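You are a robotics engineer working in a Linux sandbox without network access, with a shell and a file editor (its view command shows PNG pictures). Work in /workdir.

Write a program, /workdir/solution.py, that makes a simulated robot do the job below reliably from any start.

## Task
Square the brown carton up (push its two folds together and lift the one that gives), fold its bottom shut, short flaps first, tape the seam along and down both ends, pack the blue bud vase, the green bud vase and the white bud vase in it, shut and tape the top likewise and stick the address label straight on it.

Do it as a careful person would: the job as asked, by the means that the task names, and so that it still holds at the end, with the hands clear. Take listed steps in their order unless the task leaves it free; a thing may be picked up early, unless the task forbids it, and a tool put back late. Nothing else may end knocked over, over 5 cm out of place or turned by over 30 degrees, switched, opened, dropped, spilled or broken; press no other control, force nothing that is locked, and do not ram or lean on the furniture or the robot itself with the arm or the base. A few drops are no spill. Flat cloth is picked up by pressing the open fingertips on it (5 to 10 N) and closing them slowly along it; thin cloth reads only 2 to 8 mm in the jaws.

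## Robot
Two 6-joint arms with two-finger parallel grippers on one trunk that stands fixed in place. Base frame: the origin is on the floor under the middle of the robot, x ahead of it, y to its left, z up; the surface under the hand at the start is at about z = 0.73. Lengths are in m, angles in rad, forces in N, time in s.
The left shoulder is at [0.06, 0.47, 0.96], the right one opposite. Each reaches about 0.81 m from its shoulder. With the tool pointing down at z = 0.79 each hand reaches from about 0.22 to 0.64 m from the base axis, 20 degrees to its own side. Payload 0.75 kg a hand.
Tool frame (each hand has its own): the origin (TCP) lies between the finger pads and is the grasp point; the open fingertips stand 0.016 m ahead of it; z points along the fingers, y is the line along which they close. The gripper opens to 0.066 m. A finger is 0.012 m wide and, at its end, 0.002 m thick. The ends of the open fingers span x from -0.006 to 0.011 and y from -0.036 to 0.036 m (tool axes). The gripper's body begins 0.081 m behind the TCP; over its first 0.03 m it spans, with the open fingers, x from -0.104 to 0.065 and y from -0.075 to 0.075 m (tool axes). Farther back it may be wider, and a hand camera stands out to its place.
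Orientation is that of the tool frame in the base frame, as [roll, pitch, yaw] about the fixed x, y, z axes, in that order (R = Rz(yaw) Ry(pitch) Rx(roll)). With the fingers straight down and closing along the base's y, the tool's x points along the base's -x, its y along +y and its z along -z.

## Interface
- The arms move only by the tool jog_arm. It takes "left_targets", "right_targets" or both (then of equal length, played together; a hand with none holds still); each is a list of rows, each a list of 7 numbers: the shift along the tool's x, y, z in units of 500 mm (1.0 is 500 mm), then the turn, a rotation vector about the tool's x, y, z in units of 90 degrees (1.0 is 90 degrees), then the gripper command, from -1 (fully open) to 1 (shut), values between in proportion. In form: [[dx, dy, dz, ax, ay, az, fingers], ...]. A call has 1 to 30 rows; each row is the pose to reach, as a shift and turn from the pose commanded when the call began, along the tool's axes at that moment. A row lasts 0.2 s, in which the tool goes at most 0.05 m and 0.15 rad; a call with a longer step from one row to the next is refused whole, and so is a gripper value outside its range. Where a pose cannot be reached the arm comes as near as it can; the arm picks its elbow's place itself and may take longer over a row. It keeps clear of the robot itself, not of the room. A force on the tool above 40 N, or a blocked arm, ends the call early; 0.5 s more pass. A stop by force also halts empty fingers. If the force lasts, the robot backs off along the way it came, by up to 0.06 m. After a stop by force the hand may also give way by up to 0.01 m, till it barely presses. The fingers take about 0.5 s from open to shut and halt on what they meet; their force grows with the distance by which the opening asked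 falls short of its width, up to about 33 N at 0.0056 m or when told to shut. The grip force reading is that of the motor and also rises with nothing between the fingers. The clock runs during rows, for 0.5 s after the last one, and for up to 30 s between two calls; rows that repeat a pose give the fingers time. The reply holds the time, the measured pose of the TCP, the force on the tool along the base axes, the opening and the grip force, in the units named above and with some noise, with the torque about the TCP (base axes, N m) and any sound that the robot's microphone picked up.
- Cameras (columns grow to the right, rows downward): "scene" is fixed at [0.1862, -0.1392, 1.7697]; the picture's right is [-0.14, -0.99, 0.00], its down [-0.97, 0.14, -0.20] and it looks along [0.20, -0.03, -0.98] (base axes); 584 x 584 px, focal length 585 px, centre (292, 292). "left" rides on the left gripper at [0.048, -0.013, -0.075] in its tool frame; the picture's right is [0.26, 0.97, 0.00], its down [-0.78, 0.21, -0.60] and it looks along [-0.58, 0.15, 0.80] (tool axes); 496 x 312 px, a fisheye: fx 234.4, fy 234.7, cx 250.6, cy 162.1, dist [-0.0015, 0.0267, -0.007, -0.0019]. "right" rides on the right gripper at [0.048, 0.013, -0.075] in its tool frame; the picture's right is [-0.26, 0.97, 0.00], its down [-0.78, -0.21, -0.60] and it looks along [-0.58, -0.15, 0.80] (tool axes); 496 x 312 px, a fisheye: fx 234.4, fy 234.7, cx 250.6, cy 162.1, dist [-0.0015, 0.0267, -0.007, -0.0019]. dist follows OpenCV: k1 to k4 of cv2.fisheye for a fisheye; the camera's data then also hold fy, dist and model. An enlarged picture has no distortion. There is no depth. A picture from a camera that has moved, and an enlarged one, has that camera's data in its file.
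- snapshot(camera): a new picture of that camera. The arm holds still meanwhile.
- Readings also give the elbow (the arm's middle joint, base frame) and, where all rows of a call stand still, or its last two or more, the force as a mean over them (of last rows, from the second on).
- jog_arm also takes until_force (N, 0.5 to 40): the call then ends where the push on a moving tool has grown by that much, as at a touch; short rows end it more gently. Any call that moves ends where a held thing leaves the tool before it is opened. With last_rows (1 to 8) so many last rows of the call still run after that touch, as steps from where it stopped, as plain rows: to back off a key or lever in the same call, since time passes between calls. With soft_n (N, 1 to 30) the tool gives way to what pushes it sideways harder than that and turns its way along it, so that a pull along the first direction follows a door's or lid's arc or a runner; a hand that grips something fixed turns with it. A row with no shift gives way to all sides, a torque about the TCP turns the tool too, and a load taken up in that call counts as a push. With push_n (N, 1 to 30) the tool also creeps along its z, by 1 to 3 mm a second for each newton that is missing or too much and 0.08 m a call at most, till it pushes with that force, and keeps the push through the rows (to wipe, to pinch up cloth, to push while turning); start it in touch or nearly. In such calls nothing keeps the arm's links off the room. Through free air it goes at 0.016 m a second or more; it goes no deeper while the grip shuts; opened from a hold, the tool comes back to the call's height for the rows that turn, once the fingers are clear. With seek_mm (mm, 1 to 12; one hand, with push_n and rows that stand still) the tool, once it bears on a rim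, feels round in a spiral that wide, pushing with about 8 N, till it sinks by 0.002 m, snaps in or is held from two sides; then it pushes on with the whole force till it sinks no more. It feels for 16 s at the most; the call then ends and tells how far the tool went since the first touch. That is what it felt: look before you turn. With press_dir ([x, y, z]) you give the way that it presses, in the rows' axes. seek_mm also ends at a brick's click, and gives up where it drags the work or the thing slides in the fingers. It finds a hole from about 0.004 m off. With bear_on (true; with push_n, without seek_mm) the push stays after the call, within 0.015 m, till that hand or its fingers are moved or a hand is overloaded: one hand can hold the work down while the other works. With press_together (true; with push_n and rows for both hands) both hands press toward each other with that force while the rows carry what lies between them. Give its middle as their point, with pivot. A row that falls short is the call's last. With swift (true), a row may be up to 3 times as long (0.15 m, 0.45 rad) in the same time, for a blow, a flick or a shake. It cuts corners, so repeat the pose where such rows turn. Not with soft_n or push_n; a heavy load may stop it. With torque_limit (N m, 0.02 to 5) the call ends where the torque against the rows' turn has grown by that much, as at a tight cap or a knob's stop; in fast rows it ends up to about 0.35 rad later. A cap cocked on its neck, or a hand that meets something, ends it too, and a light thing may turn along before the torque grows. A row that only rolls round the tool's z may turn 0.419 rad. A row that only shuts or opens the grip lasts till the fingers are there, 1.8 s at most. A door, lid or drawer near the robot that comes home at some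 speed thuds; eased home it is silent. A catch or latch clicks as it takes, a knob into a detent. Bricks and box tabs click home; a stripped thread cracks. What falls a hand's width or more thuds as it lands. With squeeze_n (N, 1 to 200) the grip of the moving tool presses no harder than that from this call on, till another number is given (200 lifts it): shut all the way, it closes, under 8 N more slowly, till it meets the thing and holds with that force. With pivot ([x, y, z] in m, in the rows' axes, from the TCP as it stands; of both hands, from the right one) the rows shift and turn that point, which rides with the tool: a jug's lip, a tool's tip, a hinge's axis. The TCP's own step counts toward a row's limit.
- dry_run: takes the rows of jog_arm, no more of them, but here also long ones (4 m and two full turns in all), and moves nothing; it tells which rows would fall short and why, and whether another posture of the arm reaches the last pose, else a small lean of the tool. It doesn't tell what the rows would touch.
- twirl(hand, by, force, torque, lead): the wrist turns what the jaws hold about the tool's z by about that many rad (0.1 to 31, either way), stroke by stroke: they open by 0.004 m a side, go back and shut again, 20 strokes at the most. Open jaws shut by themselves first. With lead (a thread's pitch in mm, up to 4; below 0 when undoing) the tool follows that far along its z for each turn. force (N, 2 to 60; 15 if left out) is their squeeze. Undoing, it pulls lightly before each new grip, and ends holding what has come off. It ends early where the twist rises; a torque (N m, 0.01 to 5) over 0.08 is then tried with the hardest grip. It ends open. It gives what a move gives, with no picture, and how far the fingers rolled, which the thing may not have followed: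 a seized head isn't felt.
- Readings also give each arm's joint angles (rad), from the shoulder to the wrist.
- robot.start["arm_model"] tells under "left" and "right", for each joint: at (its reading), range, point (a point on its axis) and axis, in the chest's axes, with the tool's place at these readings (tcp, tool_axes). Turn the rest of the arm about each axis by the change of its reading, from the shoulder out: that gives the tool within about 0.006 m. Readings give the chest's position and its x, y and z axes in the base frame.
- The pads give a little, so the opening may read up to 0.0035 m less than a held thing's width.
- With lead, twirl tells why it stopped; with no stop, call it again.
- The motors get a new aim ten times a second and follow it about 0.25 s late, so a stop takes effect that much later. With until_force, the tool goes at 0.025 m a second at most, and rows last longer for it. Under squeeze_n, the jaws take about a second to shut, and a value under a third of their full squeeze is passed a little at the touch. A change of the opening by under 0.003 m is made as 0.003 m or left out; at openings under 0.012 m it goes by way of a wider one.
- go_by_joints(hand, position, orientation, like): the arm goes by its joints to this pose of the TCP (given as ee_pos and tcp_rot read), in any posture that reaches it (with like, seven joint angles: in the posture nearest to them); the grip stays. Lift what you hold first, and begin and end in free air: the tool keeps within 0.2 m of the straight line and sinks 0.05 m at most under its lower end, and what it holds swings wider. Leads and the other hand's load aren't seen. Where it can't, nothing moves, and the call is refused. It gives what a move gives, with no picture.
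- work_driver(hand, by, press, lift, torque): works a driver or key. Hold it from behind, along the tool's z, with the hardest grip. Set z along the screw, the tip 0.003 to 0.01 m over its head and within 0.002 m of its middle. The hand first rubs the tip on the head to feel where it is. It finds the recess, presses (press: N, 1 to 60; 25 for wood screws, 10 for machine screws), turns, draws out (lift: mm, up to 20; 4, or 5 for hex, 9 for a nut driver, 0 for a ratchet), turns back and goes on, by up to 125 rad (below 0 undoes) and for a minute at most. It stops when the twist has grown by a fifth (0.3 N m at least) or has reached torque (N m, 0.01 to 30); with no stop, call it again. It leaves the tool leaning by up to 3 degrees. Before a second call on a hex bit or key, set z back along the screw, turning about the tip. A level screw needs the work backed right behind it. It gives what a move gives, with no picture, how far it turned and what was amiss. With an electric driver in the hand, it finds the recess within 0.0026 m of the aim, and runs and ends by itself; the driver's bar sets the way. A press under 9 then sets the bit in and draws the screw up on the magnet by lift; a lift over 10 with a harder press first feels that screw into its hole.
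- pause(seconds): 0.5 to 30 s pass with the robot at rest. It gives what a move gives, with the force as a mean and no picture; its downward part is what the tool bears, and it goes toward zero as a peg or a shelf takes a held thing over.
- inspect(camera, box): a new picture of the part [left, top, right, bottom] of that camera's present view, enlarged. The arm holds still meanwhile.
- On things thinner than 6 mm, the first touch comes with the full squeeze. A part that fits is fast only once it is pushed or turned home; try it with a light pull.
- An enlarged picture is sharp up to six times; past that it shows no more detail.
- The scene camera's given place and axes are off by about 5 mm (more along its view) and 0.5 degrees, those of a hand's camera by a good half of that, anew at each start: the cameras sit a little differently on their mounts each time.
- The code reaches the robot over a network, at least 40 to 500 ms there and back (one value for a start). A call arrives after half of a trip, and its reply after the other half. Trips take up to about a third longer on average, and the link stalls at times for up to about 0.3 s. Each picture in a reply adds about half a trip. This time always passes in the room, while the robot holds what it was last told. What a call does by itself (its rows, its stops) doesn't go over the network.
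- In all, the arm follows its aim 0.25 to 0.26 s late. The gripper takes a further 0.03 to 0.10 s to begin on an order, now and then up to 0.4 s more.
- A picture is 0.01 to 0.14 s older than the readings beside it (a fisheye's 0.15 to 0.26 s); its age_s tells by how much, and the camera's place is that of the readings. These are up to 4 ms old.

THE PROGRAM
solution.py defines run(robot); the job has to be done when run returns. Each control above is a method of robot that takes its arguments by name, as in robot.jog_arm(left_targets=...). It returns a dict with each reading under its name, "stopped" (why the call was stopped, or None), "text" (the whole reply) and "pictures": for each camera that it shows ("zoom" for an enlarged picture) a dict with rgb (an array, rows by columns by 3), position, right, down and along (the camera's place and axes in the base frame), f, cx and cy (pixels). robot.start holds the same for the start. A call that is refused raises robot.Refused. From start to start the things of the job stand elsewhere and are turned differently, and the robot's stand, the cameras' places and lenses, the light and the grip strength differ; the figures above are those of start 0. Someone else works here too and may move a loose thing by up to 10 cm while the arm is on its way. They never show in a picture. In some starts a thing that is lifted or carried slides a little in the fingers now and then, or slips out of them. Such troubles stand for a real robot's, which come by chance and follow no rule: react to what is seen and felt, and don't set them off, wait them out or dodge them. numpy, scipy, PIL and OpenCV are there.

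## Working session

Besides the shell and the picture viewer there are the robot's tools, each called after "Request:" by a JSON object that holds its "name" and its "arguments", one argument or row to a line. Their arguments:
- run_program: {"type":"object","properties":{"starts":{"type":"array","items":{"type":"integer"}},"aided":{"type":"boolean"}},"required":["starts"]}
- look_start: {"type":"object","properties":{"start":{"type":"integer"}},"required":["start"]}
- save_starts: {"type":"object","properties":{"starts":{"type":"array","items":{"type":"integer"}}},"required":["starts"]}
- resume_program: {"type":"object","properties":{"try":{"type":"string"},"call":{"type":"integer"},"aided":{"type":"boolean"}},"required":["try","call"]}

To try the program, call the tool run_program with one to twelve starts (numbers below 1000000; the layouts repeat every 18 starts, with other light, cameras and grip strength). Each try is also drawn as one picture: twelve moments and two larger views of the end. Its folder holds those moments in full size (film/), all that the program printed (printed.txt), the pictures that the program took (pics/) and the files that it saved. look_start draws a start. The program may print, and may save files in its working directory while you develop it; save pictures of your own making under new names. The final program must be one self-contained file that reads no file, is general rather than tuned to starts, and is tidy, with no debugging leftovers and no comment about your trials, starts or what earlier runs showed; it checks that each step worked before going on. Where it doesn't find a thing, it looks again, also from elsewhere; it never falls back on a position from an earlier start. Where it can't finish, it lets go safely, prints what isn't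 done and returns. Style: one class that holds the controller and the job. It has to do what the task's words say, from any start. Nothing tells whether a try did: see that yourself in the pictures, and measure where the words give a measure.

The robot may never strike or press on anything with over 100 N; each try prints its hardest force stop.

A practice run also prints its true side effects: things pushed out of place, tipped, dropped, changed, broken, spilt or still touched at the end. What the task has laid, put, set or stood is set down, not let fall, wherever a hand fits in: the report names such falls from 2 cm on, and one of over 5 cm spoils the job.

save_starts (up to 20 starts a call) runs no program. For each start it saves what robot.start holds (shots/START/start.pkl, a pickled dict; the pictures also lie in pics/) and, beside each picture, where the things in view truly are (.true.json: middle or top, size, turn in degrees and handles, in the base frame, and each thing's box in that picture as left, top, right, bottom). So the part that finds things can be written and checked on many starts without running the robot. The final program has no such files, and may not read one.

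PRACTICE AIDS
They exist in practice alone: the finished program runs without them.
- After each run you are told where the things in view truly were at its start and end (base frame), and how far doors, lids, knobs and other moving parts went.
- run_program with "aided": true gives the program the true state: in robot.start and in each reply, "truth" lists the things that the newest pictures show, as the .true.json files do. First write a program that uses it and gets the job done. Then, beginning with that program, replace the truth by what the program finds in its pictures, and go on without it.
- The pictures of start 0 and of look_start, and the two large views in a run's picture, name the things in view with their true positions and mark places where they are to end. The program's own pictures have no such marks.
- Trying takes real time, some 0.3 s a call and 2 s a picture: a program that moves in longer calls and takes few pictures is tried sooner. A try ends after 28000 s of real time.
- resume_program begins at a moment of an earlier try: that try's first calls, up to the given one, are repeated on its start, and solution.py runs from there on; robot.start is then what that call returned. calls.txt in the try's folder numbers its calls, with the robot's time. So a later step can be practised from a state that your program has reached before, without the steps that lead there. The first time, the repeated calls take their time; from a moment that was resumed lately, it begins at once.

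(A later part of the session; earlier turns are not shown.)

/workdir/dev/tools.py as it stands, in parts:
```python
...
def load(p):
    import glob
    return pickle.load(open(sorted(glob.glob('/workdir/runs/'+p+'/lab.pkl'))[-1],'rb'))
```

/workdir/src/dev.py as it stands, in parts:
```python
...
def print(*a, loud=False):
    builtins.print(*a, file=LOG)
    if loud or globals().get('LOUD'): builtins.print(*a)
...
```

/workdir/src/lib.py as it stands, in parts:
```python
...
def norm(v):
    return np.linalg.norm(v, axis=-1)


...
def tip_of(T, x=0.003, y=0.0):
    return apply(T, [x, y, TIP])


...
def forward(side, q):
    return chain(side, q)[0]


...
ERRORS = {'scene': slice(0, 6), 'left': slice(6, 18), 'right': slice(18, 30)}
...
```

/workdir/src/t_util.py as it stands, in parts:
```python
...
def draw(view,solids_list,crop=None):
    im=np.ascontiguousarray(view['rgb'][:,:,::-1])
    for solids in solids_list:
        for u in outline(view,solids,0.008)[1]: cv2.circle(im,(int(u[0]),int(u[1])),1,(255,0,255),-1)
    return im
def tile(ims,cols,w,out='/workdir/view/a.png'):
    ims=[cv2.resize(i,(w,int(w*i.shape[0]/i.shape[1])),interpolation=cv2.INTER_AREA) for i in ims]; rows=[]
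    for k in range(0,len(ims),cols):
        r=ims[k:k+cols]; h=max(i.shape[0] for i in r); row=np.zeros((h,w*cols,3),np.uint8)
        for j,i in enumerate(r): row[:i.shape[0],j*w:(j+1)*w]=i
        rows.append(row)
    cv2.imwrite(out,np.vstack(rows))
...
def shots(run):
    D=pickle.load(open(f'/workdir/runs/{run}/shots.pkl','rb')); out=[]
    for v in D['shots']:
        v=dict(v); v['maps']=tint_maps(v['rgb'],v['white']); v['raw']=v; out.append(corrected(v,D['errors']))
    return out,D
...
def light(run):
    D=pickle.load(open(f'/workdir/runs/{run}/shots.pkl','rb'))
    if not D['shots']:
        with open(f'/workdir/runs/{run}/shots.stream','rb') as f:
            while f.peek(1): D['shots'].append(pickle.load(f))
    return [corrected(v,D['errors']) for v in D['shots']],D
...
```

```bash
cd /workdir/src; cat 6_control.py 7_find.py
```

```text
# ---------------------------------------------------------------- controller and job

class Trouble(Exception):
    """A step did not go as planned."""


# What an arm was last told: the joint readings aimed at, the way each joint last ran, the push and the pose sent for it.
Order = namedtuple('Order', 'aim sense push sent')
COLOURS = ('blue', 'green', 'white')
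# The angles that the short and the long flaps may have: open, sprung back or shut.
FLAP_STATES = ((0, 0), (55, 0), (86, 0), (88, 55), (90, 90))
BOARD_SLIDE = 0.041
NO_PUSH = np.zeros(3)
# What a hand holds: its name, mass, centre of weight and outer points, and the hand's pose in that thing's frame.
Load = namedtuple('Load', 'name mass centre points grasp')
NO_LOAD = Load(None, 0.0, np.zeros(3), np.zeros((0, 3)), np.eye(4))


class Packer:
    def __init__(self, robot):
        self.robot = robot
        self.q, self.opening, self.heard = {}, {}, []
        self.read(robot.start)
        self.errors = np.zeros(len(ERROR_SPREAD))
        self.order = {side: Order(q, np.zeros(6), NO_PUSH, forward(side, q)) for side, q in self.q.items()}
        self.leads = {side: np.zeros((2, 6)) for side in SIDES}
        self.grip = {side: WIDE for side in SIDES}
        self.load = {side: NO_LOAD for side in SIDES}
        self.whites = {camera: [] for camera in ERRORS}
        self.scene = None
        self.blocks = {'robot': BODY, 'easel': [EASEL], 'unknown': [(pose([0.42, -0.2, TABLE]), np.array([0.2, 0.6, 0.1]))]}
        self.sightings, self.places, self.vases = [], [], {}
        self.tube = self.box = self.board = self.board_home = self.label = self.gun = self.edge = self.site = None
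        self.watched = self.peeling = self.gun_home = self.fallen = None
        self.lifted = self.upright = self.stands = self.retrying = False

    # ------------------------------------------------------------ moving

    def read(self, reply):
        for side in SIDES:
            self.q[side] = np.delete(np.array(reply[side + '_joint angles'], float), 2)
            self.opening[side] = reply[side + '_opening']
        self.heard += re.findall(r'heard:.*', reply['text'])
        return reply

    def offsets(self, side):
        return self.errors[ERRORS[side]][:6]

    def at(self, side):
        return forward(side, self.q[side] + self.offsets(side))

    def goal(self, side):
        return forward(side, self.order[side].aim + self.offsets(side))

    def next_order(self, side, last, aim, push):
        """The order that brings the soft joints to an aim, against their friction, the weights and a push."""
        sense = np.clip(last.sense + (aim - last.aim) / 0.002, -1, 1)
        sag, bend = (give(side, aim, force, self.load[side][1:3]) for force in (NO_PUSH, push))
        friction = sense * (JOINT_FRICTION + LOAD_FRICTION * np.abs(sag))
        lead = (self.leads[side][0] * (1 - sense) + self.leads[side][1] * (1 + sense)) / 2
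        return Order(aim, sense, push, forward(side, np.clip(aim + bend + friction + lead, JOINT_LOW + 0.01, JOINT_HIGH - 0.01)))

    def learn(self, side, run):
        """Corrects the leads of the joints that have just run through free air."""
        miss = np.clip(self.order[side].aim - self.q[side], -0.008, 0.008)
        self.leads[side] += 0.6 * miss * np.array([run < -0.005, run > 0.005])

    def send_by_joints(self, side, order):
        reply = self.read(self.robot.go_by_joints(
            hand=side, position=order.sent[:3, 3].tolist(), like=np.insert(order.aim, 2, 0).tolist(),
            orientation=Rotation.from_matrix(order.sent[:3, :3]).as_euler('xyz').tolist()))
        self.order[side] = order
        return reply

    def resume(self):
        """After a stop the robot has dropped its commands, so both arms take up their orders again."""
        for side in SIDES:
            self.send_by_joints(side, self.order[side])

    def check_loads(self, reply):
        for side, load in self.load.items():
            if f'({side} hand): the held thing left' in reply['text'] or load.mass and self.opening[side] < 0.008:
                self.load[side], self.fallen = NO_LOAD, apply(self.at(side), load.centre)
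                self.order[side] = self.next_order(side, self.order[side], self.q[side], NO_PUSH)
                self.resume()
                raise Trouble(f'the {side} hand has lost its hold')

    def play(self, orders, grips=(), **options):
        """Plays equally long lists of orders as rows, and goes on once after a stop."""
        done, stops, count = 0, 0, len(next(iter(orders.values())))
        before = dict(self.grip)
        self.grip.update(grips)
        openings = {side: np.linspace(before[side], self.grip[side], count + 1)[1:] for side in orders}
        while done < count:
            rows = {}
            for side in orders:
                steps = [inverse(self.order[side].sent) @ order.sent for order in orders[side][done:done + 30]]
                rows[side + '_targets'] = [[*(D[:3, 3] / 0.5).tolist(), *(rotation_vector(D[:3, :3]) / (90 * DEG)).tolist(),
                                            1 - 2 * float(opening) / WIDE] for D, opening in zip(steps, openings[side][done:])]
            reply = self.read(self.robot.jog_arm(**rows, **options))
            short = re.search(r'out of reach.*?row (\d+)', reply['text'])
            row = short or re.search(r'in row (\d+)', reply['text'])
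            played = max(int(row.group(1)) - 3 if row else 0, 0) if short or reply['stopped'] else 30
            done = min(done + played, count)
            if played:
                self.order.update({side: orders[side][done - 1] for side in orders})
            self.check_loads(reply)
            if short or reply['stopped']:
                stops += 1
                self.resume()
            if short:
                self.blocks['robot'] = [(T, half + 0.006) for T, half in self.blocks['robot']]
                raise Trouble('an arm fell short of a pose')
            if stops > 1:
                raise Trouble('an arm was stopped: ' + str(reply['stopped']))

    def glide(self, step=0.03, grips=(), free=False, **paths):
        """Moves the hands in step along straight lines through poses, each alone or paired with a force to push with."""
        paths = {side: path if isinstance(path, list) else [path] for side, path in paths.items()}
        poses, pushes = {side: [self.goal(side)] for side in paths}, {side: [self.order[side].push] for side in paths}
        for k in range(max(map(len, paths.values()))):
            ends = {side: split(path[min(k, len(path) - 1)]) for side, path in paths.items()}
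            count = 1 + int(max(max(*np.divide(apart(poses[side][-1], T), (step, 0.1)), norm(push - pushes[side][-1]) / 5)
                                for side, (T, push) in ends.items()))
            for side, (T, push) in ends.items():
                poses[side] += between(poses[side][-1], T, count)
                pushes[side] += list(np.linspace(pushes[side][-1], push, count + 1)[1:])
        orders = {}
        for side in paths:
            qs = follow(side, self.order[side].aim + self.offsets(side), [within_reach(side, T) for T in poses[side][1:]])
            if qs is None or np.any(qs - self.offsets(side) < JOINT_LOW - 0.1) or np.any(qs - self.offsets(side) > JOINT_HIGH + 0.1):
                raise Trouble(f'the {side} arm cannot reach a pose')
            orders[side] = [self.order[side]]
            for q, push in zip(qs, pushes[side][1:]):
                orders[side].append(self.next_order(side, orders[side][-1], q - self.offsets(side), push))
        self.play(self.in_short_rows(orders), grips)
        for side in paths if free else ():
            self.learn(side, orders[side][-1].aim - orders[side][max(-4, -len(orders[side]))].aim)

    @staticmethod
    def in_short_rows(orders):
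        """The orders after the first, with more between them wherever a row would be too long."""
        rows = {side: [] for side in orders}
        for k in range(1, len(next(iter(orders.values())))):
            steps = [(*apart(way[k - 1].sent, way[k].sent), np.abs(way[k].aim - way[k - 1].aim).max()) for way in orders.values()]
            count = 1 + int(np.divide(steps, (0.048, 0.145, 0.16)).max())
            for side, way in orders.items():
                rows[side] += [way[k]._replace(sent=T) for T in between(way[k - 1].sent, way[k].sent, count)]
        return rows

    def settle(self, step=0.03, grips=(), **paths):
        """Glides through free air and learns from where the joints come to rest."""
        self.glide(step, grips, True, **paths)

    def fingers(self, side, opening, squeeze=200):
        self.grip[side] = opening
        self.play({side: [self.order[side]] * 2}, squeeze_n=squeeze)

    def hold(self, side, name, mass, centre, points, grasp):
        """Notes that a hand holds a thing, whose centre of weight and outer points are given in its own frame."""
        self.load[side] = Load(name, mass, apply(inverse(grasp), centre), apply(inverse(grasp), points), grasp)
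        self.blocks.pop(name, None)

    def let_go(self, side, opening):
        self.load[side] = NO_LOAD
        self.glide(**{side: self.goal(side)})
        self.fingers(side, opening)

    def wait(self, seconds):
        self.read(self.robot.pause(seconds=seconds))

    def obstacles(self, without=()):
        return [block for name, blocks in self.blocks.items() if name not in without for block in blocks]

    def clearances(self, side, qs):
        """Distance of an arm from each obstacle and from the other arm (rows), for postures (columns)."""
        points = np.vstack([hand_points(side, self.grip[side]), self.load[side].points])
        both = [qs if each == side else self.order[each].aim[None] + self.offsets(each) for each in SIDES]
        return np.vstack([room(side, qs, self.obstacles() + [TABLE_BLOCK], points), arm_gap(*both) + 0.01])

    def route(self, side, start, end):
        """Postures to pass on the way to the end, so that the arm comes no nearer to anything than it must."""
        needed = np.minimum(self.clearances(side, np.array([start, end])).min(axis=1), 0.025)

        def slack(stations):
            qs = np.vstack([np.linspace(a, b, 3 + int(np.abs(b - a).max() / 0.06)) for a, b in zip([start] + stations, stations)])
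            return (self.clearances(side, qs).min(axis=1) - needed).min()

        def lifted(q, angle):
            return [np.maximum(q - angle * np.eye(6)[1], JOINT_LOW + 0.1)] if angle else []

        lifts = sorted(itertools.product((0, 0.15, 0.35, 0.6), repeat=2), key=sum)
        best = (-np.inf, None)
        for middle, (first, last) in itertools.product(([], [PARK[side]]), lifts):
            stations = lifted(start, first) + middle + lifted(end, last) + [end]
            best = max(best, (slack(stations), stations), key=lambda pair: pair[0])
            if best[0] > -0.002:
                break
        if best[0] < -0.015:
            raise Trouble(f'the {side} arm finds no free way')
        return best[1]

    def trace(self, side, q):
        """Glides gently to a posture along the way that the joints take."""
        start = self.order[side].aim + self.offsets(side)
        self.settle(0.04, **{side: list(forward(side, np.linspace(start, q, 2 + int(np.abs(q - start).max() / 0.09))[1:]))})

    def swing(self, side, q, halvings=3):
        """Goes straight by the joints to a posture, in shorter stretches where it is far or the robot refuses."""
        last, reply = self.order[side], None
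        if np.abs(q - last.aim).max() < 2.6:
            with suppress(self.robot.Refused):
                reply = self.send_by_joints(side, self.next_order(side, last, q - self.offsets(side), NO_PUSH))
                self.check_loads(reply)
        if reply is None and halvings:
            for stop in ((last.aim + self.offsets(side) + q) / 2, q):
                self.swing(side, stop, halvings - 1)
        elif reply is None:
            self.trace(side, q)
        elif reply['stopped']:
            self.order[side] = last
            self.resume()
            raise Trouble(f'the {side} arm was stopped on its way')
        else:
            self.learn(side, self.order[side].aim - last.aim)

    def ferry(self, side, q):
        """Carries a load to a posture. Rows are gentler, but only the joints' way leads through a straight wrist."""
        bends = self.order[side].aim[4], q[4]
        if np.prod(bends) > 0 and np.abs(bends).min() > 0.1:
            self.trace(side, q)
        if np.abs(self.q[side] + self.offsets(side) - q).max() > 0.15:
            self.swing(side, q)

    def travel(self, side, q, opening=None):
        if opening is not None and opening != self.grip[side]:
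            self.fingers(side, opening)
        for station in self.route(side, self.order[side].aim + self.offsets(side), q):
            (self.ferry if self.load[side].mass else self.swing)(side, station)

    def reach(self, side, poses, opening=None):
        """Travels to the first of some poses, in the posture that suits all of them."""
        qs = easiest(side, [within_reach(side, T) for T in filled(poses)])
        if qs is None or ease(qs) < -0.12:
            raise Trouble(f'the {side} arm cannot reach the work')
        self.travel(side, qs[0], opening)

    def park(self, *sides):
        for side in sides or SIDES:
            self.travel(side, PARK[side] + self.offsets(side))

    # ------------------------------------------------------------ looking

    def developed(self, picture, camera):
        """A picture as a view, with its camera as it was given."""
        view = dict(picture, camera=camera, q=self.q.get(camera))
        view.update({name: np.array(picture[name], float) for name in ('position', 'right', 'down', 'along')})
        whites = self.whites[camera]
        white = table_colour(view) if len(whites) < (1 if camera == 'scene' else 5) else None
        whites += [] if white is None else [white]
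        view['maps'] = tint_maps(view['rgb'], np.median(whites, axis=0) if whites else np.ones(3))
        return view

    def snapshot(self, camera):
        if camera != 'scene':
            self.wait(0.5)
        return self.developed(self.robot.snapshot(camera=camera)['pictures'][camera], camera)

    def zoom(self, centre, half):
        """The scene camera's enlarged view of so much round a point."""
        size = np.array(self.scene['rgb'].shape[1::-1])
        span = min(half * self.scene['f'] / norm(centre - self.scene['position']), size.min() / 2)
        middle = np.clip(project(self.scene, np.asarray(centre)), span, size - span)
        box = [int(v) for v in (*(middle - span), *(middle + span))]
        return self.developed(self.robot.inspect(camera='scene', box=box)['pictures']['zoom'], 'scene')

    def true(self, *views):
        return [corrected(view, self.errors) for view in views]

    def tour(self, side, target, distance, count, pitches=(40, 55, 70, 85), facing=Z, cone=66):
        """Yields a hand's views of a point, from the nearest good posture on through postures far from each other."""
        qs = viewpoints(side, np.asarray(target), distance, pitches)
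        if len(qs):
            sights = unit(apply(forward(side, qs), MOUNT[side][None])[:, 0] - target)
            qs = qs[(self.clearances(side, qs).min(axis=0) > 0.035) & (sights @ facing > np.cos(cone * DEG))]
        weights = np.array([2, 2, 2, 1, 1.5, 0.6])
        gaps = norm((qs - self.q[side]) * weights) if len(qs) else []
        for k in range(min(count, len(qs))):
            q = qs[np.argmax(gaps) if k else np.argmin(gaps)]
            gaps = np.minimum(gaps if k else np.inf, norm((qs - q) * weights))
            self.travel(side, q, None if self.load[side].name else WIDE)
            yield self.snapshot(side)

    # ------------------------------------------------------------ finding things

    def find_flat(self, guess=(0.42, -0.22, -np.pi / 2), reach=0.28):
        """Place of the flat carton, and the scene view that shows it."""
        self.scene = self.snapshot('scene')
        place, score = seek(self.true(self.scene), 'brown', flat_shape, guess, reach, np.arange(-90, 90, 4) * DEG, 0.006)
        view = self.zoom([*place[:2], TABLE], 0.24)
        place, share, _ = refine(self.true(view), 'brown', flat_shape, place, [0.02, 0.02, 0.1])
        if score < 0.2 or share < 0.4:
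            raise Trouble('the flat carton was not found')
        return place, view

    def measure_flat(self, count):
        """Finds the flat carton and calibrates the arms and cameras on it."""
        self.park()
        place, view = self.find_flat()
        for _ in range(3):
            views, first = [view], place
            for side in SIDES:
                views += self.tour(side, [*place[:2], TABLE], 0.34, count)
                self.park(side)
            place, view = self.find_flat(first, 0.14)
            if norm(place[:2] - first[:2]) < 0.003 and abs(place[2] - first[2]) < DEG:
                break
        else:
            raise Trouble('the flat carton does not keep still')
        for _ in range(2):
            traced = [(view, len(self.places), trace_flat(*self.true(view), place)) for view in views]
            sightings = self.sightings + [sighting for sighting in traced if sighting[2] is not None]
            self.errors, places = calibrate(sightings, self.places + [place], self.errors)
            place = places[-1]
        self.sightings, self.places = [(dict(view, rgb=None, maps=None), k, edges) for view, k, edges in sightings], places
        if min(sum(view['camera'] == side for view, _, _ in sightings) for side in SIDES) < 3:
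            raise Trouble('the hands did not see enough of the flat carton')
        self.note_tube([*place, FLAT_SKEW])

    def search(self, what, centre, half, tour, fit):
        """Looks with the scene camera, whose view an arm may block, and then along a hand's tour till the fit succeeds."""
        views = self.true(self.zoom(centre, half))
        for view in tour:
            views += self.true(view)
            for some in (views, views[1:])[:len(views) - 1]:
                found = fit(some)
                if found is not None:
                    return found
        raise Trouble(what + ' was not found')

    def search_table(self, what, side, centre, distance, fit):
        return self.search(what, centre, 0.25, self.tour(side, centre, distance, 5, (60, 72, 85)), fit)

    def ground(self, points):
        """Height of what a vase would stand on at these points."""
        over_board = block_distance(board_blocks(self.board)[0], points * [1, 1, 0] + BOARD_TOP * Z) < 0.001
        return np.where(over_board, BOARD_TOP, TABLE)

    def note_vase(self, colour, foot):
        self.vases[colour], self.blocks[colour] = foot, vase_blocks(foot)

    def find_vases(self, colours):
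        """Finds the board and the vases that are still to be packed."""
        def fit(views):
            board, score = seek(views, 'wood', board_shape, [0.38, 0.08, 0], 0.22, np.arange(0, 180, 5) * DEG)
            self.board, share, _ = refine(views, 'wood', board_shape, board, [0.02, 0.02, 0.1])
            feet = [seek_vase(views, colour, np.array([*board[:2], BOARD_TOP]), 0.2, self.ground) for colour in colours]
            return feet if score > 0.2 and share > 0.4 and all(foot is not None for foot in feet) else None

        guess = (0.38, 0.08) if self.board is None else self.board[:2]
        for colour, foot in zip(colours, self.search_table('a vase', 'left', [*guess, BOARD_TOP], 0.32, fit)):
            self.note_vase(colour, foot)
        self.blocks['board'] = board_blocks(self.board)

    def find_label(self):
        def fit(views):
            feeder, _ = seek(views, 'navy', feeder_shape, [0.55, 0.05, 0], 0.25, np.arange(-45, 45, 6) * DEG, 0.005)
            label, score = seek(views, 'paper', label_shape, feeder * [1, 1, 0], 0.045, np.arange(-60, 61, 4) * DEG, 0.003)
            label, share, _ = refine(views, 'paper', label_shape, label, [0.02, 0.02, 0.1], (0.006, 0.003))
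            return label if score > 0.18 and share > 0.4 else None

        guess = (0.53, 0.06) if self.label is None else self.label[:2]
        self.label = self.search_table('the label', 'left', [*guess, LABEL_Z], 0.28, fit)
        self.blocks['feeder'] = feeder_blocks(self.label)

    def find_gun(self):
        """Finds the tape gun on the right of the table or, if it was not laid back, any way round where it fell."""
        def fit(views):
            gun, score = seek(views, 'red', gun_shape, [*guess[:2], 0], reach, np.arange(-turn, turn + 1, 4) * DEG)
            gun, share, hits = refine(views, 'red', gun_shape, gun, [0.02, 0.02, 0.1])
            return gun if score > 0.2 and share > 0.4 and hits > 40 else None

        if self.gun_home is None:
            centre, guess, reach, turn = (0.42, -0.58), (0.56, -0.62), 0.22, 60
        else:
            centre, guess, reach, turn = self.fallen, self.fallen, 0.27, 180
        self.gun = self.search_table('the tape gun', 'right', [*centre[:2], GUN_Z], 0.36, fit)
        self.blocks['gun'] = gun_blocks(self.gun)

    def keep_watch(self):
        """Looks whether someone has moved the things that stand about, and finds those anew that look different."""
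        self.park()
        before, self.watched = self.watched, self.snapshot('scene')
        finders = [(list(self.vases), partial(self.find_vases, list(self.vases))), (['feeder'], self.find_label), (['gun'], self.find_gun)]
        self.note('watch', [round(float(changed(*self.true(before or self.watched, self.watched), self.blocks[name])), 2) for names, _ in finders for name in names if name in self.blocks])  # dev
        for names, find in finders if before else ():
            if any(changed(*self.true(before, self.watched), self.blocks[name]) > 0.4 for name in names if name in self.blocks):
                with suppress(Trouble):
                    find()
                self.park()
        if self.site is not None and min(work_margins(self.site, self.obstacles(['carton']), self.edge)) < 0:
            self.site = plan_work(self.obstacles(['carton']), self.edge)[0]

    def note_carton(self, solids, place):
        self.blocks['carton'] = carton_blocks(solids, level(*place[:2], TABLE, place[2]))

    def note_tube(self, tube):
        self.tube, self.stands = np.array(tube), False
        self.note_carton(tube_shape(self.tube, self.upright), self.tube)

    def find_tube(self):
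        """Measures the opened carton as it lies, from the scene camera and the right hand. Tells how well it fits."""
        guess, shape = self.tube, partial(tube_shape, shut=self.upright)
        self.park('left')
        views = [*self.tour('right', [*guess[:2], 0.79], 0.36, 2, (35, 50))]
        self.park('right')
        views.append(self.zoom([*guess[:2], 0.8], 0.3))
        fits = []
        for skew in np.array([90] if self.upright else [90, 65, 40, 20, 5]) * DEG:
            start, _ = seek(self.true(views[-1]), 'brown', shape, skewed(guess, skew), 0.12, np.arange(-40, 41, 4) * DEG, 0.005)
            fits.append(refine(self.true(*views), 'brown', shape, start, [0.02, 0.02, 0.1, 0.3], (0.02, 0.012, 0.006, 0.003)))
            if fits[-1][1] > 0.7:
                break
        tube, share, _ = max(fits, key=lambda fit: fit[1])
        self.note('tube', tube[:2], tube[2:] / DEG, share)  # dev
        if share < 0.4:
            raise Trouble('the lying carton was not found')
        self.note_tube(tube)
        return share

    def measure_tube(self):
        """Measures the lying carton, however far it has been opened."""
        if self.lifted:
            self.find_tube()
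            self.lifted = self.tube[3] > 5 * DEG
        if not self.lifted:
            self.measure_flat(3)

    def lies_still(self):
        view = self.true(self.zoom([*self.tube[:2], TABLE], 0.26))
        now, share, _ = refine(view, 'brown', lambda p: tube_shape([*p, self.tube[3]], self.upright), self.tube[:3],
                               [0.02, 0.02, 0.1], (0.02, 0.01, 0.004))
        leniency = 1 + 2 * np.sin(self.tube[3])
        self.note('lies', (now - self.tube[:3]) * [1000, 1000, 1 / DEG], share)  # dev
        return share > 0.45 and np.all(np.abs(now - self.tube[:3]) < leniency * np.array([0.004, 0.004, 2 * DEG]))

    def note_box(self, place, short, long):
        """Notes where the carton is expected to stand, square, with its short and long flaps at these angles."""
        self.box, self.stands = np.array([*place[:3], np.pi / 2, *np.array([short, long, short, long]) * DEG]), True
        self.note_carton(box_shape(self.box, self.upright), self.box)

    def fit_box(self, views, guess, reaches=(0.015, 0.008, 0.004, 0.003)):
        spread = [0.02, 0.02, 0.1, 0.05] + [0.15] * 4
        return refine(views, 'brown', partial(box_shape, upright=self.upright), guess, spread, reaches)[:2]

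    def find_box(self):
        """Measures the standing carton, whose flaps may not be as expected, with all cameras. Tells how well it fits."""
        def sought(flaps, degrees):
            shape, turns = partial(box_shape, upright=self.upright), np.arange(-degrees, degrees + 1, 4) * DEG
            return seek(self.true(views[0]), 'brown', shape, [*self.box[:3], np.pi / 2, *flaps], 0.14, turns)[0]

        self.park()
        views = [self.zoom(standing(self.box, self.upright)[:3, 3] + 0.03 * Z, 0.27)]
        guess = sought(self.box[4:], 40)
        self.note_carton(box_shape(guess, self.upright), guess)
        for side in SIDES:
            views += self.tour(side, standing(guess, self.upright)[:3, 3], 0.36, 1, (40, 50, 60))
            self.park(side)
        fits = [self.fit_box(self.true(*views), guess)]
        for flaps in FLAP_STATES if fits[0][1] < 0.65 or self.retrying else ():
            fits.append(self.fit_box(self.true(*views), sought(np.tile(flaps, 2) * DEG, 88)))
        box, share = max(fits, key=lambda fit: fit[1] + 0.03 * (fit is fits[0]))
        self.note('box', box[:2], box[2:] / DEG, [round(fit[1], 2) for fit in fits[1:]], share)  # dev
        if share < 0.5:
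            raise Trouble('the standing carton was not found')
        box[4:] = np.roll(box[4:], 2 * (abs(wrap(box[2] - self.site[2])) > np.pi / 2))
        box[2] = self.site[2] + wrap(2 * (box[2] - self.site[2])) / 2
        self.box = box
        self.note_carton(box_shape(box, self.upright), box)
        return share

    def find_carton(self, shut):
        """Finds out whether the carton lies or stands and, once its bottom is shut, which way up."""
        lying_fit = standing_fit = 0
        self.upright, self.tube = shut, laid(self.site) if shut else self.tube
        with suppress(Trouble):
            lying_fit = self.find_tube()
        self.upright = False
        self.note_box(self.site, 90 * shut, 90 * shut)
        with suppress(Trouble):
            standing_fit = self.find_box()
        if not lying_fit and not standing_fit:
            raise Trouble('the carton was not found')
        if lying_fit > standing_fit:
            self.upright = shut
            self.note_tube(self.tube)
        elif shut and not self.seam_is_taped():
            self.upright = True
            self.note_box(self.box, 0, 0)

    def follow_box(self, angles=None):
        """Checks with the scene camera that the carton has shifted little, and gives its frame as it stands now."""
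        self.box[4:] = self.box[4:] if angles is None else np.array(angles) * DEG
        view = self.true(self.zoom(standing(self.box, self.upright)[:3, 3], 0.22))
        now, share = self.fit_box(view, self.box, (0.015, 0.008, 0.004))
        self.note('still', (now - self.box)[:2] * 1000, (now - self.box)[2:] / DEG, share)  # dev
        if share < 0.45 or norm(now[:2] - self.box[:2]) > 0.018 or abs(now[2] - self.box[2]) > 8 * DEG:
            raise Trouble('the carton has been moved')
        self.box[:3] = now[:3]
        return standing(self.box, self.upright)
```

```bash
cd /workdir/src; sed -n 1,122p dev.py; sed -n 137,175p dev.py; cat t_util.py; ls ../runs/123_start4029
```

```text
# ================================================================ development only
import pickle, time, traceback, builtins
LOG = open('log.txt', 'w', buffering=1)
def print(*a, loud=False):
    builtins.print(*a, file=LOG)
    if loud or globals().get('LOUD'): builtins.print(*a)
np.set_printoptions(precision=3, suppress=True, linewidth=200)


def true_box(things):
    A, B = [], []
    side = {'left': (-0.10175, 0, 0.0445), 'right': (0.10175, 0, 0.0445), 'front': (0, 0.06675, 0.048), 'back': (0, -0.06675, 0.048)}
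    for t in things:
        w = t['name'].split()
        if w[:2] != ['brown', 'carton'] or w[-1] == 'inside': continue
        x, y, h = side['front' if len(w) == 2 else w[2]]
        if w[-1] == 'flap': A.append([x, y, h if w[3] == 'top' else -h]); B.append(t['pivot'])
        else: A.append([x, y, 0]); B.append(t['centre'])
    if len(A) < 3: return None
    A, B = np.array(A), np.array(B); R = Rotation.align_vectors(B - B.mean(0), A - A.mean(0))[0].as_matrix()
    return pose(B.mean(0) - R @ A.mean(0), R)


def true_gun(things, guess):
    g = [t for t in things if t['name'] == 'red tape gun']
    if not g: return None
    g = g[0]
    def T(v): return pose(guess[:3, 3] + v[:3], Rotation.from_rotvec(v[3:]).as_matrix() @ guess[:3, :3])
    def f(v):
        G = T(v); x = G[:3, 0]
        r = [G[:3] @ [-0.1415, 0.051, 0, 1] - g['centre'], G[:3] @ [-0.2345, 0.0335, 0, 1] - g['handles'][0], [0.1 * (np.arccos(G[2, 2]) - g['tilt'] * DEG)], 0.002 * v[3:], [0.1 * (x[1] * np.cos(g['yaw'] * DEG) - x[0] * np.sin(g['yaw'] * DEG))]]
        r.append([0.5 * (np.abs(G[2, :3]) @ [0.307, 0.125, 0.058] - g['foot_top_z'][1] + g['foot_top_z'][0])])
        return np.concatenate(r)
    return T(min((least_squares(f, np.r_[0, 0, 0, guess[:3, 1] * a]) for a in (0.01, 0.3, -0.3)), key=lambda r: r.cost).x)


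class Spy:
    """Passes calls on to the robot and keeps the last reply, the truth and the time."""
    def __init__(self, robot):
        self.inner, self.start, self.Refused = robot, robot.start, robot.Refused
        self.things, self.known, self.time, self.calls, self.last = [], {}, 0, 0, robot.start
    def __getattr__(self, name):
        def call(**k):
            try: r = getattr(self.inner, name)(**k)
            except self.Refused as e:
                print('   refused', name, str(e)[:120]); raise
            self.calls += 1; self.time = r.get('time', self.time)
            if 'left_ee_pos' in r: self.last = r
            if r.get('truth'):
                self.things = r['truth']
                for t in r['truth']: self.known[t['name']] = t
            extra = [l[:150] for l in r['text'].split('\n') if l and ('reach' in l or not l.startswith(('left', 'right', 'time', 'chest', 'stops so far', 'heard: rip')))]
            if extra and name in ('jog_arm', 'go_by_joints'): print('   >>', self.calls, extra)
            return r
        return call


class Dev(Packer):
    def __init__(self, robot, state=None):
        self.shots = []; self.tag = ''; self.log = []
        super().__init__(Spy(robot))
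        if state:
            d = pickle.load(open('/workdir/runs/' + state + '.pkl', 'rb')); self.robot.calls = d.pop('calls'); self.robot.known = d.pop('known')
            d['order'] = {s: Order(*o) for s, o in d['order'].items()}
            d['load'] = {s: Load(*o) for s, o in d['load'].items()}
            self.__dict__.update(d); self.stands = d.get('stands', self.box is not None)
            if self.leads['left'][1, 1] > 0.011: self.leads = {side: np.zeros((2, 6)) for side in SIDES}
            if 'STOOD' in globals(): self.__dict__.update(STOOD)
    def developed(self, picture, camera):
        v = super().developed(picture, camera)
        with open('shots.stream', 'ab') as f: pickle.dump(dict({k: x for k, x in v.items() if k != 'maps'}, call=self.robot.calls, truth=self.robot.things, tag=self.tag, errors=self.errors.copy(), white=np.median(self.whites[camera], axis=0) if self.whites[camera] else np.ones(3), qs=dict(self.q)), f)
        return v
    def play(self, orders, *a, **k):
        super().play(orders, *a, **k); self.jot(orders, 'jog')
    def send_by_joints(self, side, order):
        r = super().send_by_joints(side, order); self.jot([side], 'joints'); return r
    def jot(self, sides, how):
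        r = self.robot.last
        self.log += [(s, how, self.q[s].copy(), tuple(self.order[s]), np.r_[r[s + '_force'], r[s + '_wrist_torque']], self.tag, self.load[s].mass) for s in sides]
    def mark(self, name):
        self.wait(0.5)
        d = {k: v for k, v in self.__dict__.items() if k not in ('robot', 'shots', 'sightings', 'log') and not callable(v)}
        d['order'] = {s: tuple(o) for s, o in self.order.items()}; d['load'] = {s: tuple(o) for s, o in self.load.items()}; d['calls'] = self.robot.calls; d['known'] = self.robot.known
        d['sightings'] = [({k: x for k, x in v.items() if k not in ('maps', 'rgb')}, k, e) for v, k, e in self.sightings]
        pickle.dump(d, open(name + '.pkl', 'wb')); print('MARK', name, 'call', self.robot.calls, 't', self.robot.time)
    def note(self, *what): print('  ', *what)
    def attempt(self, name, step):
        self.tag = name; self.count = getattr(self, 'count', -1) + 1; self.mark('m%d' % self.count); print('STEP', self.count, name)
        try: return super().attempt(name, step)
        finally:
            self.see('after'); self.vrep()
            if self.box is not None and 'label' in name: self.lab('label')
    def recover(self):
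        print('TROUBLE', self.count, 'call', self.robot.calls, traceback.format_exc().strip().split('\n')[-1][-90:], loud=True); print(traceback.format_exc()[-900:]); self.rep(); self.see('trouble', half=0.4)
        print('  things', [(t['name'], t['centre'], t.get('tilt')) for t in self.robot.things if 'carton' not in t['name']])
        try: return super().recover()
        except Exception: print('IN RECOVER', traceback.format_exc()[-500:]); raise
    def save(self):
        pickle.dump(dict(shots=self.shots, errors=self.errors, known=self.robot.known, log=self.log), open('shots.pkl', 'wb'))
    def flaps(self):
        return ' '.join(''.join(w[0] for w in t['name'].split()[2:]) + '=%.1f' % t['now'] for t in sorted(self.robot.things, key=lambda t: t['name']) if 'now' in t)
    def grasp_from_truth(self):
        G0 = self.at('right') @ inverse(self.grasp); G = true_gun(self.robot.things, G0); B = true_box(self.robot.things)
        if G is None or B is None: return print('   gun unseen')
        G = shifted(G, standing(self.box, self.upright)[:3, 3] - B[:3, 3]) if not hasattr(self, 'gauge') else shifted(G, self.gauge)
        D = inverse(G0) @ G
        print('    gun slip', np.round(rotation_vector(D[:3, :3]) / DEG, 1), np.round(D[:3, 3] * 1000), 'roller', apply(inverse(standing(self.box, self.upright)), G[:3, 3]) - LONG_H * Z, self.opening['right'], len(self.heard), self.heard[-1:])
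        return G
    def lab(self, tag):
        self.zoom(standing(self.box, True)[:3, 3] + 0.05 * Z, 0.12); B = true_box(self.robot.things)
        for t in self.robot.things:
            if t['name'] == 'address label' and B is not None:
                B = B @ pose(0 * Z, spin(2, np.pi * (B[:3, 0] @ toward(self.box[2]) < 0)))
                print('   ', tag, np.round(1000 * (apply(inverse(B), t['centre']) - (LONG_H + CARD / 2) * Z), 1), 'yaw %.1f' % ((t['yaw'] - bearing(B[:3, 0]) / DEG) % 180 - 90), t['tilt'], t['foot_top_z'], 'box', B[:2, 3], round(bearing(B[:3, 0]) / DEG, 1))
    def vrep(self):
        B = true_box(self.robot.things)
        if B is not None and self.box is not None:
            if B[2, 2] < 0: return
            B = B @ pose(0 * Z, spin(2, np.pi * (B[:3, 0] @ toward(self.box[2]) < 0)))
            print('    vases', *[(np.round(1000 * (apply(inverse(B), t['centre']) + (LONG_H - CARD / 2 - 0.035) * Z)).astype(int).tolist(), t['tilt']) for t in self.robot.things if t['name'] == 'bud vase'])

def run(robot):
    job = Dev(robot, globals().get('STATE'))
    t0 = time.time()
    try: experiment(job)
    except Exception: print(traceback.format_exc()[-600:], loud=True)
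    finally: job.save(); print('end', job.robot.time, 'calls', job.robot.calls, 'real %.0f' % (time.time() - t0), 'step', getattr(job, 'count', None), 'MB', __import__('resource').getrusage(0).ru_maxrss // 1024, loud=True)

import sys,pickle,time,glob,json
sys.path.insert(0,'/workdir/dev')
from lay import things
sys.path.insert(0,'/workdir/src')
from lib import *
np.set_printoptions(precision=3,suppress=True,linewidth=200)
def prep(p,white=None):
    p=dict(p); 
    for k in('position','right','down','along'): p[k]=np.array(p[k])
    p['maps']=tint_maps(p['rgb'],table_colour(p) if white is None else white); return p
def draw(view,solids_list,crop=None):
    im=np.ascontiguousarray(view['rgb'][:,:,::-1])
    for solids in solids_list:
        for u in outline(view,solids,0.008)[1]: cv2.circle(im,(int(u[0]),int(u[1])),1,(255,0,255),-1)
    return im
def tile(ims,cols,w,out='/workdir/view/a.png'):
    ims=[cv2.resize(i,(w,int(w*i.shape[0]/i.shape[1])),interpolation=cv2.INTER_AREA) for i in ims]; rows=[]
    for k in range(0,len(ims),cols):
        r=ims[k:k+cols]; h=max(i.shape[0] for i in r); row=np.zeros((h,w*cols,3),np.uint8)
        for j,i in enumerate(r): row[:i.shape[0],j*w:(j+1)*w]=i
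        rows.append(row)
    cv2.imwrite(out,np.vstack(rows))
STARTS=list(range(18))+list(range(1001,1021))
def shots(run):
    D=pickle.load(open(f'/workdir/runs/{run}/shots.pkl','rb')); out=[]
    for v in D['shots']:
        v=dict(v); v['maps']=tint_maps(v['rgb'],v['white']); v['raw']=v; out.append(corrected(v,D['errors']))
    return out,D
def state(path): return pickle.load(open(f'/workdir/runs/{path}.pkl','rb'))
def obst(d,without=()): return [b for n,bs in d['blocks'].items() if n not in without for b in bs]
def light(run):
    D=pickle.load(open(f'/workdir/runs/{run}/shots.pkl','rb'))
    if not D['shots']:
        with open(f'/workdir/runs/{run}/shots.stream','rb') as f:
            while f.peek(1): D['shots'].append(pickle.load(f))
    return [corrected(v,D['errors']) for v in D['shots']],D
def mapped(v): return dict(v,maps=tint_maps(v['rgb'],v['white']))
calls.txt
film
film.png
log.txt
m0.pkl
m1.pkl
m10.pkl
m11.pkl
m12.pkl
m13.pkl
m14.pkl
m2.pkl
m3.pkl
m4.pkl
m5.pkl
m6.pkl
m7.pkl
m8.pkl
m9.pkl
pics
printed.txt
shots.pkl
shots.stream
solution.py
```

```bash
cd /workdir/src; cat > t45.py <<'EOF'
from t_util import *
import sys
run,tag,side=sys.argv[1:4]; a,b=int(sys.argv[4]),int(sys.argv[5])
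D=pickle.load(open(f'/workdir/runs/{run}/shots.pkl','rb'))
L=[l for l in D['log'] if tag in l[5] and l[0][0] in side]
for k,(s,how,q,o,F,t,m) in list(enumerate(L))[a:b]:
    off=D['errors'][ERRORS[s]][:6]; T=forward(s,q+off); G=forward(s,o[0]+off)
    print(k,s[0],how[:3],tip_of(T),'e',np.round((T-G)[:3,3]*1000).astype(int),'sent',np.round((o[3]-forward(s,q))[:3,3]*1000).astype(int),'push',o[2].round(0),'F',F[:3].round(0),'|F| %.0f'%norm(F[:3]),'q',q.round(2))
EOF
python3 t45.py 123_start4029 squaring r 24 60
```

```text
24 r joi [ 0.276 -0.289  0.942] e [1 0 0] sent [ 2  2 10] push [0. 0. 0.] F [-0.  0. -8.] |F| 8 q [ 0.45 -0.18  2.18  0.33  1.2   1.35]
25 r joi [ 0.167 -0.25   0.987] e [0 1 0] sent [0 1 9] push [0. 0. 0.] F [ 1.  2. -7.] |F| 7 q [ 1.1  -0.34  2.12 -0.    1.35  0.01]
26 r joi [ 0.332 -0.409  0.84 ] e [-1  1  0] sent [ 1 -1  0] push [0. 0. 0.] F [2. 0. 5.] |F| 6 q [ 0.03  0.02  2.35  0.35  0.81 -0.34]
27 r jog [ 0.332 -0.411  0.781] e [-1 -2  1] sent [ 0  0 -2] push [0. 0. 0.] F [2. 0. 4.] |F| 5 q [ 0.02  0.2   2.4   0.48  0.61 -0.5 ]
28 r jog [ 0.333 -0.411  0.755] e [ 0 -2 -1] sent [ 0  1 -1] push [0. 0. 0.] F [ 4. -1.  6.] |F| 7 q [ 0.01  0.3   2.4   0.57  0.52 -0.6 ]
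29 r joi [ 0.327 -0.411  0.742] e [-6 -2 -8] sent [5 1 7] push [0. 0. 0.] F [ 2. -1. -6.] |F| 7 q [ 0.01  0.34  2.4   0.58  0.51 -0.62]
30 r joi [ 0.326 -0.411  0.742] e [-7 -2 -8] sent [6 1 7] push [0. 0. 0.] F [ 1. -0. -8.] |F| 8 q [ 0.01  0.34  2.4   0.57  0.51 -0.61]
```

```bash
cd /workdir/src; sed -n '/^SIDES/,/^# ------.*model/p' 1_base.py | head -215
```

```text
SIDES = ('left', 'right')
TABLE = 0.73

# Arms
SIGN = {'left': -1.0, 'right': 1.0}
SHOULDER = {'left': np.array([0.06, 0.47, 0.96]), 'right': np.array([0.06, -0.47, 0.96])}
UPPER_ARM, ELBOW_BEND, FOREARM, HAND = 0.30594, 0.1962, 0.3, 0.1997
JOINT_LOW = np.array([-3.054, -1.815, 0.035, -3.054, -1.8326, -3.054])
JOINT_HIGH = np.array([3.054, 1.2217, 3.1067, 3.054, 2.199, 3.054])
JOINT_FRICTION = np.array([0.003, 0.009, 0.009, 0.0033, 0.0048, 0.004])
LOAD_FRICTION = np.array([0, 0.487, 0, 0, 0, 0])
JOINT_STIFFNESS = np.array([140.0, 265, 227, 50, 50, 15])
TIP, WIDE = 0.016, 0.066

# Carton: half of its inner length and width, half heights at the long and short hinges, flap and card
HALF_L, HALF_W, LONG_H, SHORT_H, FLAP, CARD = 0.1, 0.065, 0.048, 0.0445, 0.066, 0.0035
FLAT_SKEW = 2 * DEG


# ---------------------------------------------------------------- geometry

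def spin(axis, angle):
    """Rotation about a base axis; an array of angles gives an array of rotations."""
    i, j = (axis + 1) % 3, (axis + 2) % 3
    R = np.zeros(np.shape(angle) + (3, 3))
    R[..., axis, axis] = 1
    R[..., i, i] = R[..., j, j] = np.cos(angle)
    R[..., j, i] = np.sin(angle)
    R[..., i, j] = -R[..., j, i]
    return R


def pose(position, R=np.eye(3)):
    T = np.zeros(np.shape(R)[:-2] + (4, 4))
    T[..., :3, :3], T[..., :3, 3], T[..., 3, 3] = R, position, 1
    return T


def level(x, y, z, yaw):
    return pose([x, y, z], spin(2, yaw))


def inverse(T):
    return pose(-T[:3, :3].T @ T[:3, 3], T[:3, :3].T)


def apply(T, points):
    """Points given in the frame T (or in each of an array of frames), in the frame that T is given in."""
    points = np.asarray(points, float)
    if T.ndim == 2:
        return points @ T[:3, :3].T + T[:3, 3]
    return points @ T[:, :3, :3].transpose(0, 2, 1) + T[:, None, :3, 3]


def shifted(T, offset):
    return pose(T[:3, 3] + offset, T[:3, :3])


def split(waypoint):
    """Pose and push of a waypoint, which is a pose alone or a pose with a force to push with."""
    return waypoint if isinstance(waypoint, tuple) else (waypoint, np.zeros(3))


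def carry(T, waypoints):
    """Waypoints given in the frame T, in the frame that T is given in."""
    return [(T @ place, T[:3, :3] @ push) for place, push in map(split, waypoints)]


def raised(waypoint, height):
    return shifted(split(waypoint)[0], height * Z)


def above(side, waypoint, height):
    """The pose from which a hand comes down to a waypoint: higher, and a little nearer to its shoulder."""
    T = split(waypoint)[0]
    return shifted(T, height * (Z + 0.3 * unit((SHOULDER[side] - T[:3, 3]) * [1, 1, 0])))


def twist(vector):
    """The pose for a shift and a rotation vector."""
    return pose(vector[:3], Rotation.from_rotvec(vector[3:]).as_matrix())


def rotation_vector(R):
    return Rotation.from_matrix(R).as_rotvec()


def norm(v):
    return np.linalg.norm(v, axis=-1)


def unit(v):
    return np.asarray(v, float) / (norm(v)[..., None] + 1e-12)


def wrap(angle):
    return (angle + np.pi) % (2 * np.pi) - np.pi


def bearing(v):
    return np.arctan2(v[1], v[0])


def toward(heading):
    return np.array([np.cos(heading), np.sin(heading), 0.0])


def apart(A, B):
    """Distance and angle between two poses."""
    return norm(A[:3, 3] - B[:3, 3]), np.arccos(np.clip((np.sum(A[:3, :3] * B[:3, :3]) - 1) / 2, -1, 1))


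def between(A, B, count):
    """So many poses on the straight way from A to B, B being the last."""
    parts = np.arange(1, count + 1)[:, None] / count
    turns = Rotation.from_rotvec(parts * rotation_vector(A[:3, :3].T @ B[:3, :3])).as_matrix()
    return list(pose(A[:3, 3] + parts * (B[:3, 3] - A[:3, 3]), A[:3, :3] @ turns))


def filled(waypoints):
    """The poses of waypoints, with more on the straight ways between them."""
    poses = [split(waypoint)[0] for waypoint in waypoints]
    return poses[:1] + [T for A, B in zip(poses, poses[1:]) for T in between(A, B, 1 + int(np.divide(apart(A, B), (0.04, 0.15)).max()))]


def tool(heading, pitch, roll=0.0):
    """Orientation of a tool that points toward a heading, pitch degrees below level; at roll 0 its camera is under it."""
    return spin(2, heading) @ spin(1, (90 + pitch) * DEG) @ spin(2, roll * DEG)


def tip_at(point, R, x=0.003, y=0.0):
    """Tool pose that brings the spot (x, y) of the fingers' end to a point."""
    return pose(np.asarray(point) - R @ [x, y, TIP], R)


def tip_of(T, x=0.003, y=0.0):
    return apply(T, [x, y, TIP])


# ---------------------------------------------------------------- kinematics

def chain(side, q):
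    """Tool pose, elbow, wrist and joint axes of a posture, or of an array of postures."""
    s, q = SIGN[side], np.asarray(q).T
    waist = spin(2, s * q[0])
    elbow = SHOULDER[side] + (waist @ spin(1, q[1] + ELBOW_BEND))[..., 2] * UPPER_ARM
    fore = waist @ spin(1, q[1] + q[2])
    wrist = elbow + fore[..., 2] * FOREARM
    rolled = fore @ spin(2, s * q[3])
    R = rolled @ spin(1, q[4]) @ spin(2, s * q[5])
    axes = [s * waist[..., 2], waist[..., 1], waist[..., 1], s * fore[..., 2], rolled[..., 1], s * R[..., 2]]
    return pose(wrist + R[..., 2] * HAND, R), elbow, wrist, np.array(axes)


def forward(side, q):
    return chain(side, q)[0]


def postures(side, T):
    """The joint angles that give a tool pose: with the wrist bent either way, or none."""
    wrist = T[:3, 3] - HAND * T[:3, 2] - SHOULDER[side]
    cosine = (wrist @ wrist - UPPER_ARM ** 2 - FOREARM ** 2) / (2 * UPPER_ARM * FOREARM)
    if abs(cosine) > 0.975:
        return []
    s, waist, bend = SIGN[side], bearing(wrist), np.arccos(cosine)
    shoulder = (np.arctan2(norm(wrist[:2]), wrist[2]) - ELBOW_BEND
                - np.arctan2(FOREARM * np.sin(bend), UPPER_ARM + FOREARM * cosine))
    M = (spin(2, waist) @ spin(1, shoulder + bend + ELBOW_BEND)).T @ T[:3, :3]
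    a, b, c = np.arctan2(M[1, 2], M[0, 2]), np.arccos(np.clip(M[2, 2], -1, 1)), np.arctan2(M[2, 1], -M[2, 0])
    arm = [s * waist, shoulder, bend + ELBOW_BEND]
    return [np.array(arm + [s * a, b, s * c]), np.array(arm + [s * wrap(a + np.pi), -b, s * wrap(c + np.pi)])]


def within_reach(side, T):
    """A pose, drawn toward the shoulder if it lies a little beyond the arm's reach."""
    wrist = T[:3, 3] - HAND * T[:3, 2] - SHOULDER[side]
    return shifted(T, -unit(wrist) * np.clip(norm(wrist) - 0.598, 0, 0.025))


def give(side, q, force, load):
    """How far the soft joints yield to the arm's weight, to a push with that force and to a load (mass, centre)."""
    T, elbow, wrist, axes = chain(side, q)
    pivots = np.array([SHOULDER[side], SHOULDER[side], elbow, wrist, wrist, wrist])
    upper, fore, hand = elbow - SHOULDER[side], wrist - elbow, T[:3, 3] - wrist
    arms = np.array([0 * Z, 0.059 * upper + 0.046 * fore + 0.012 * hand, 0.019 * fore + 0.008 * hand,
                     0.055 * hand, 0.04 * hand, 0 * Z])
    moments = np.cross(T[:3, 3] - pivots, force) + np.cross(apply(T, load[1]) - pivots, 9.81 * load[0] * Z)
    return np.sum(axes * (np.cross(arms, Z) + moments / JOINT_STIFFNESS[:, None]), axis=1)


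def grid(*ranges):
    return np.array(list(itertools.product(*ranges)), float)


def hand_points(side, opening):
    """Points on the outside of a hand, in its tool frame."""
    half = 500 * opening
    fingers = [grid((back, 0, front), (-y - half, -half, half, y + half), [z])
               for back, front, y, z in ((-1, 7, 2, 16), (-10, 12, 10, 0), (-19, 19, 24, -24), (-28, 28, 32, -50))]
    rail = [grid((-20, 0, 20), (-76, -52, 52, 76), (-70, -98)), grid((-40, 30), (-26, 0, 26), (-70, -98))]
    camera = grid((42, 65), (4 * SIGN[side], 24 * SIGN[side]), (-68, -92))
    housing = grid((-112, -92, -72, -50), (-28, 0, 28), (-94, -134))
    wrist = grid((-32, 0, 32), (-32, 0, 32), (-134, -165, -200, -230))
    return np.vstack(fingers + rail + [camera, housing, wrist]) / 1000


HAND_BALLS = np.array([[0, 0, -0.025], [0, -0.045, -0.085], [0, 0.045, -0.085], [-0.08, 0, -0.114],
                       [0.053, 0, -0.08], [0, 0, -0.14], [0, 0, -0.2]])
BALL_RADII = np.array([0.045, 0.045, 0.045, 0.047, 0.03, 0.05, 0.05] + [0.05] * 5 + [0.06] * 4)


def arm_balls(side, q):
    """Centres of the balls that cover an arm, for an array of postures."""
    T, elbow, wrist, _ = chain(side, q)
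    fore = [wrist + (elbow - wrist) * part for part in (0.2, 0.4, 0.6, 0.8, 1.0)]
```

```bash
cd /workdir/src; grep -a "^   gun \[" ../runs/123_start4024/log.txt | sed -n '14,40p' | cut -c1-110; grep -n "def vase_below" -A22 3_vision.py; python3 - <<'EOF'
from t_util import *
ims=[]
for run,a,b in (('123_start4027',680,690),('123_start4024',826,835)):
    V,D=light(run); W=[v for v in V if a<=v['call']<=b and v['camera']!='scene']; print([(v['call'],v['camera']) for v in W]); ims+=[draw(W[-1],[])]
tile(ims,2,620)
EOF
```

```text
   gun [-0.05   0.013 85.     2.     3.   ] [-0.049  0.     0.012] []
   gun [-0.01   0.013 85.     0.     6.   ] [-0.009  0.     0.012] ['heard: rip']
   gun [-0.01   0.013 85.     2.     3.   ] [-0.009 -0.     0.012] []
   gun [ 0.022  0.013 82.     0.     6.   ] [0.024 0.    0.011] ['heard: rip']
   gun [ 0.022  0.012 82.     2.     3.   ] [ 0.023 -0.002  0.012] []
   gun [ 0.054  0.012 70.     0.     6.   ] [0.052 0.002 0.01 ] ['heard: rip']
   gun [ 0.054  0.011 70.     2.     3.   ] [ 0.055 -0.002  0.011] []
   gun [ 0.083  0.011 59.     0.     6.   ] [0.082 0.001 0.01 ] ['heard: rip']
   gun [ 0.083  0.01  59.     2.     3.   ] [0.084 0.001 0.01 ] []
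   gun [ 0.136  0.014 40.   ] [ 0.133 -0.001  0.017] []
   gun [ 0.14  -0.012 23.   ] [ 0.137  0.001 -0.007] []
   gun [ 0.14  -0.012 23.   ] [ 0.136  0.    -0.006] ['heard: snap, rip']
   gun [ 0.14 -0.03 25.  ] [ 0.137  0.    -0.024] []
   gun [ 0.14 -0.03 25.  ] [ 0.136  0.    -0.025] ['heard: rip']
   gun [ 0.14  -0.042 28.   ] [ 0.137 -0.001 -0.039] []
   gun [ 0.14  -0.042 28.   ] [ 0.136 -0.    -0.037] ['heard: rip']
   gun [ 0.19   0.036 45.   ] [ 0.186 -0.001  0.04 ] ['heard: snap']
   gun [ -0.14   0.   115.  ] [-0.138 -0.001  0.001] []
   gun [ -0.14   -0.039 120.   ] [-0.138 -0.001 -0.038] []
   gun [ -0.14   -0.039 120.   ] [-0.139  0.    -0.039] ['heard: rip']
   gun [ -0.14   -0.012 124.   ] [-0.138 -0.001 -0.011] []
   gun [ -0.14   -0.012 124.   ] [-0.138 -0.001 -0.01 ] ['heard: rip']
   gun [-0.09   0.017 85.   ] [-0.092 -0.003  0.017] []
   gun [-0.09   0.013 85.     0.     6.   ] [-0.089 -0.004  0.014] ['heard: rip']
   gun [-0.09   0.014 85.     2.     3.   ] [-0.086 -0.003  0.014] []
   gun [-0.05   0.014 85.     0.     6.   ] [-0.049  0.001  0.014] ['heard: rip']
   gun [-0.05   0.014 85.     2.     3.   ] [-0.047  0.001  0.013] []
212:def vase_below(view, foot):
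213-    """A vase that a hand looks into from close above, by its round edges: throat, lip and sleeve. Gives its foot or None."""
214-    edges = ((0.005, 0.0605), (0.0085, 0.07), (0.0115, 0.07), (0.0255, 0.03))
215-    rings = [np.vstack([RING * (radius + side) + height * Z for radius, height in edges]) for side in (-0.0008, 0.0008)]
216-    for cell in (0.001, 0.0002):
217-        feet = foot + cell * grid(range(-18, 19), range(-18, 19), [0])
218-        inner, outer = (np.log(colours_at(view, np.vstack(feet[:, None] + ring))) for ring in rings)
219-        scores = np.nan_to_num(np.minimum(norm(inner - outer), 0.4)).reshape(len(feet), -1).mean(axis=1)
220-        foot = feet[scores.argmax()]
221-    return foot if scores.max() > 0.2 else None
222-
223-
[(689, 'right')]
[(828, 'left'), (834, 'left')]
```

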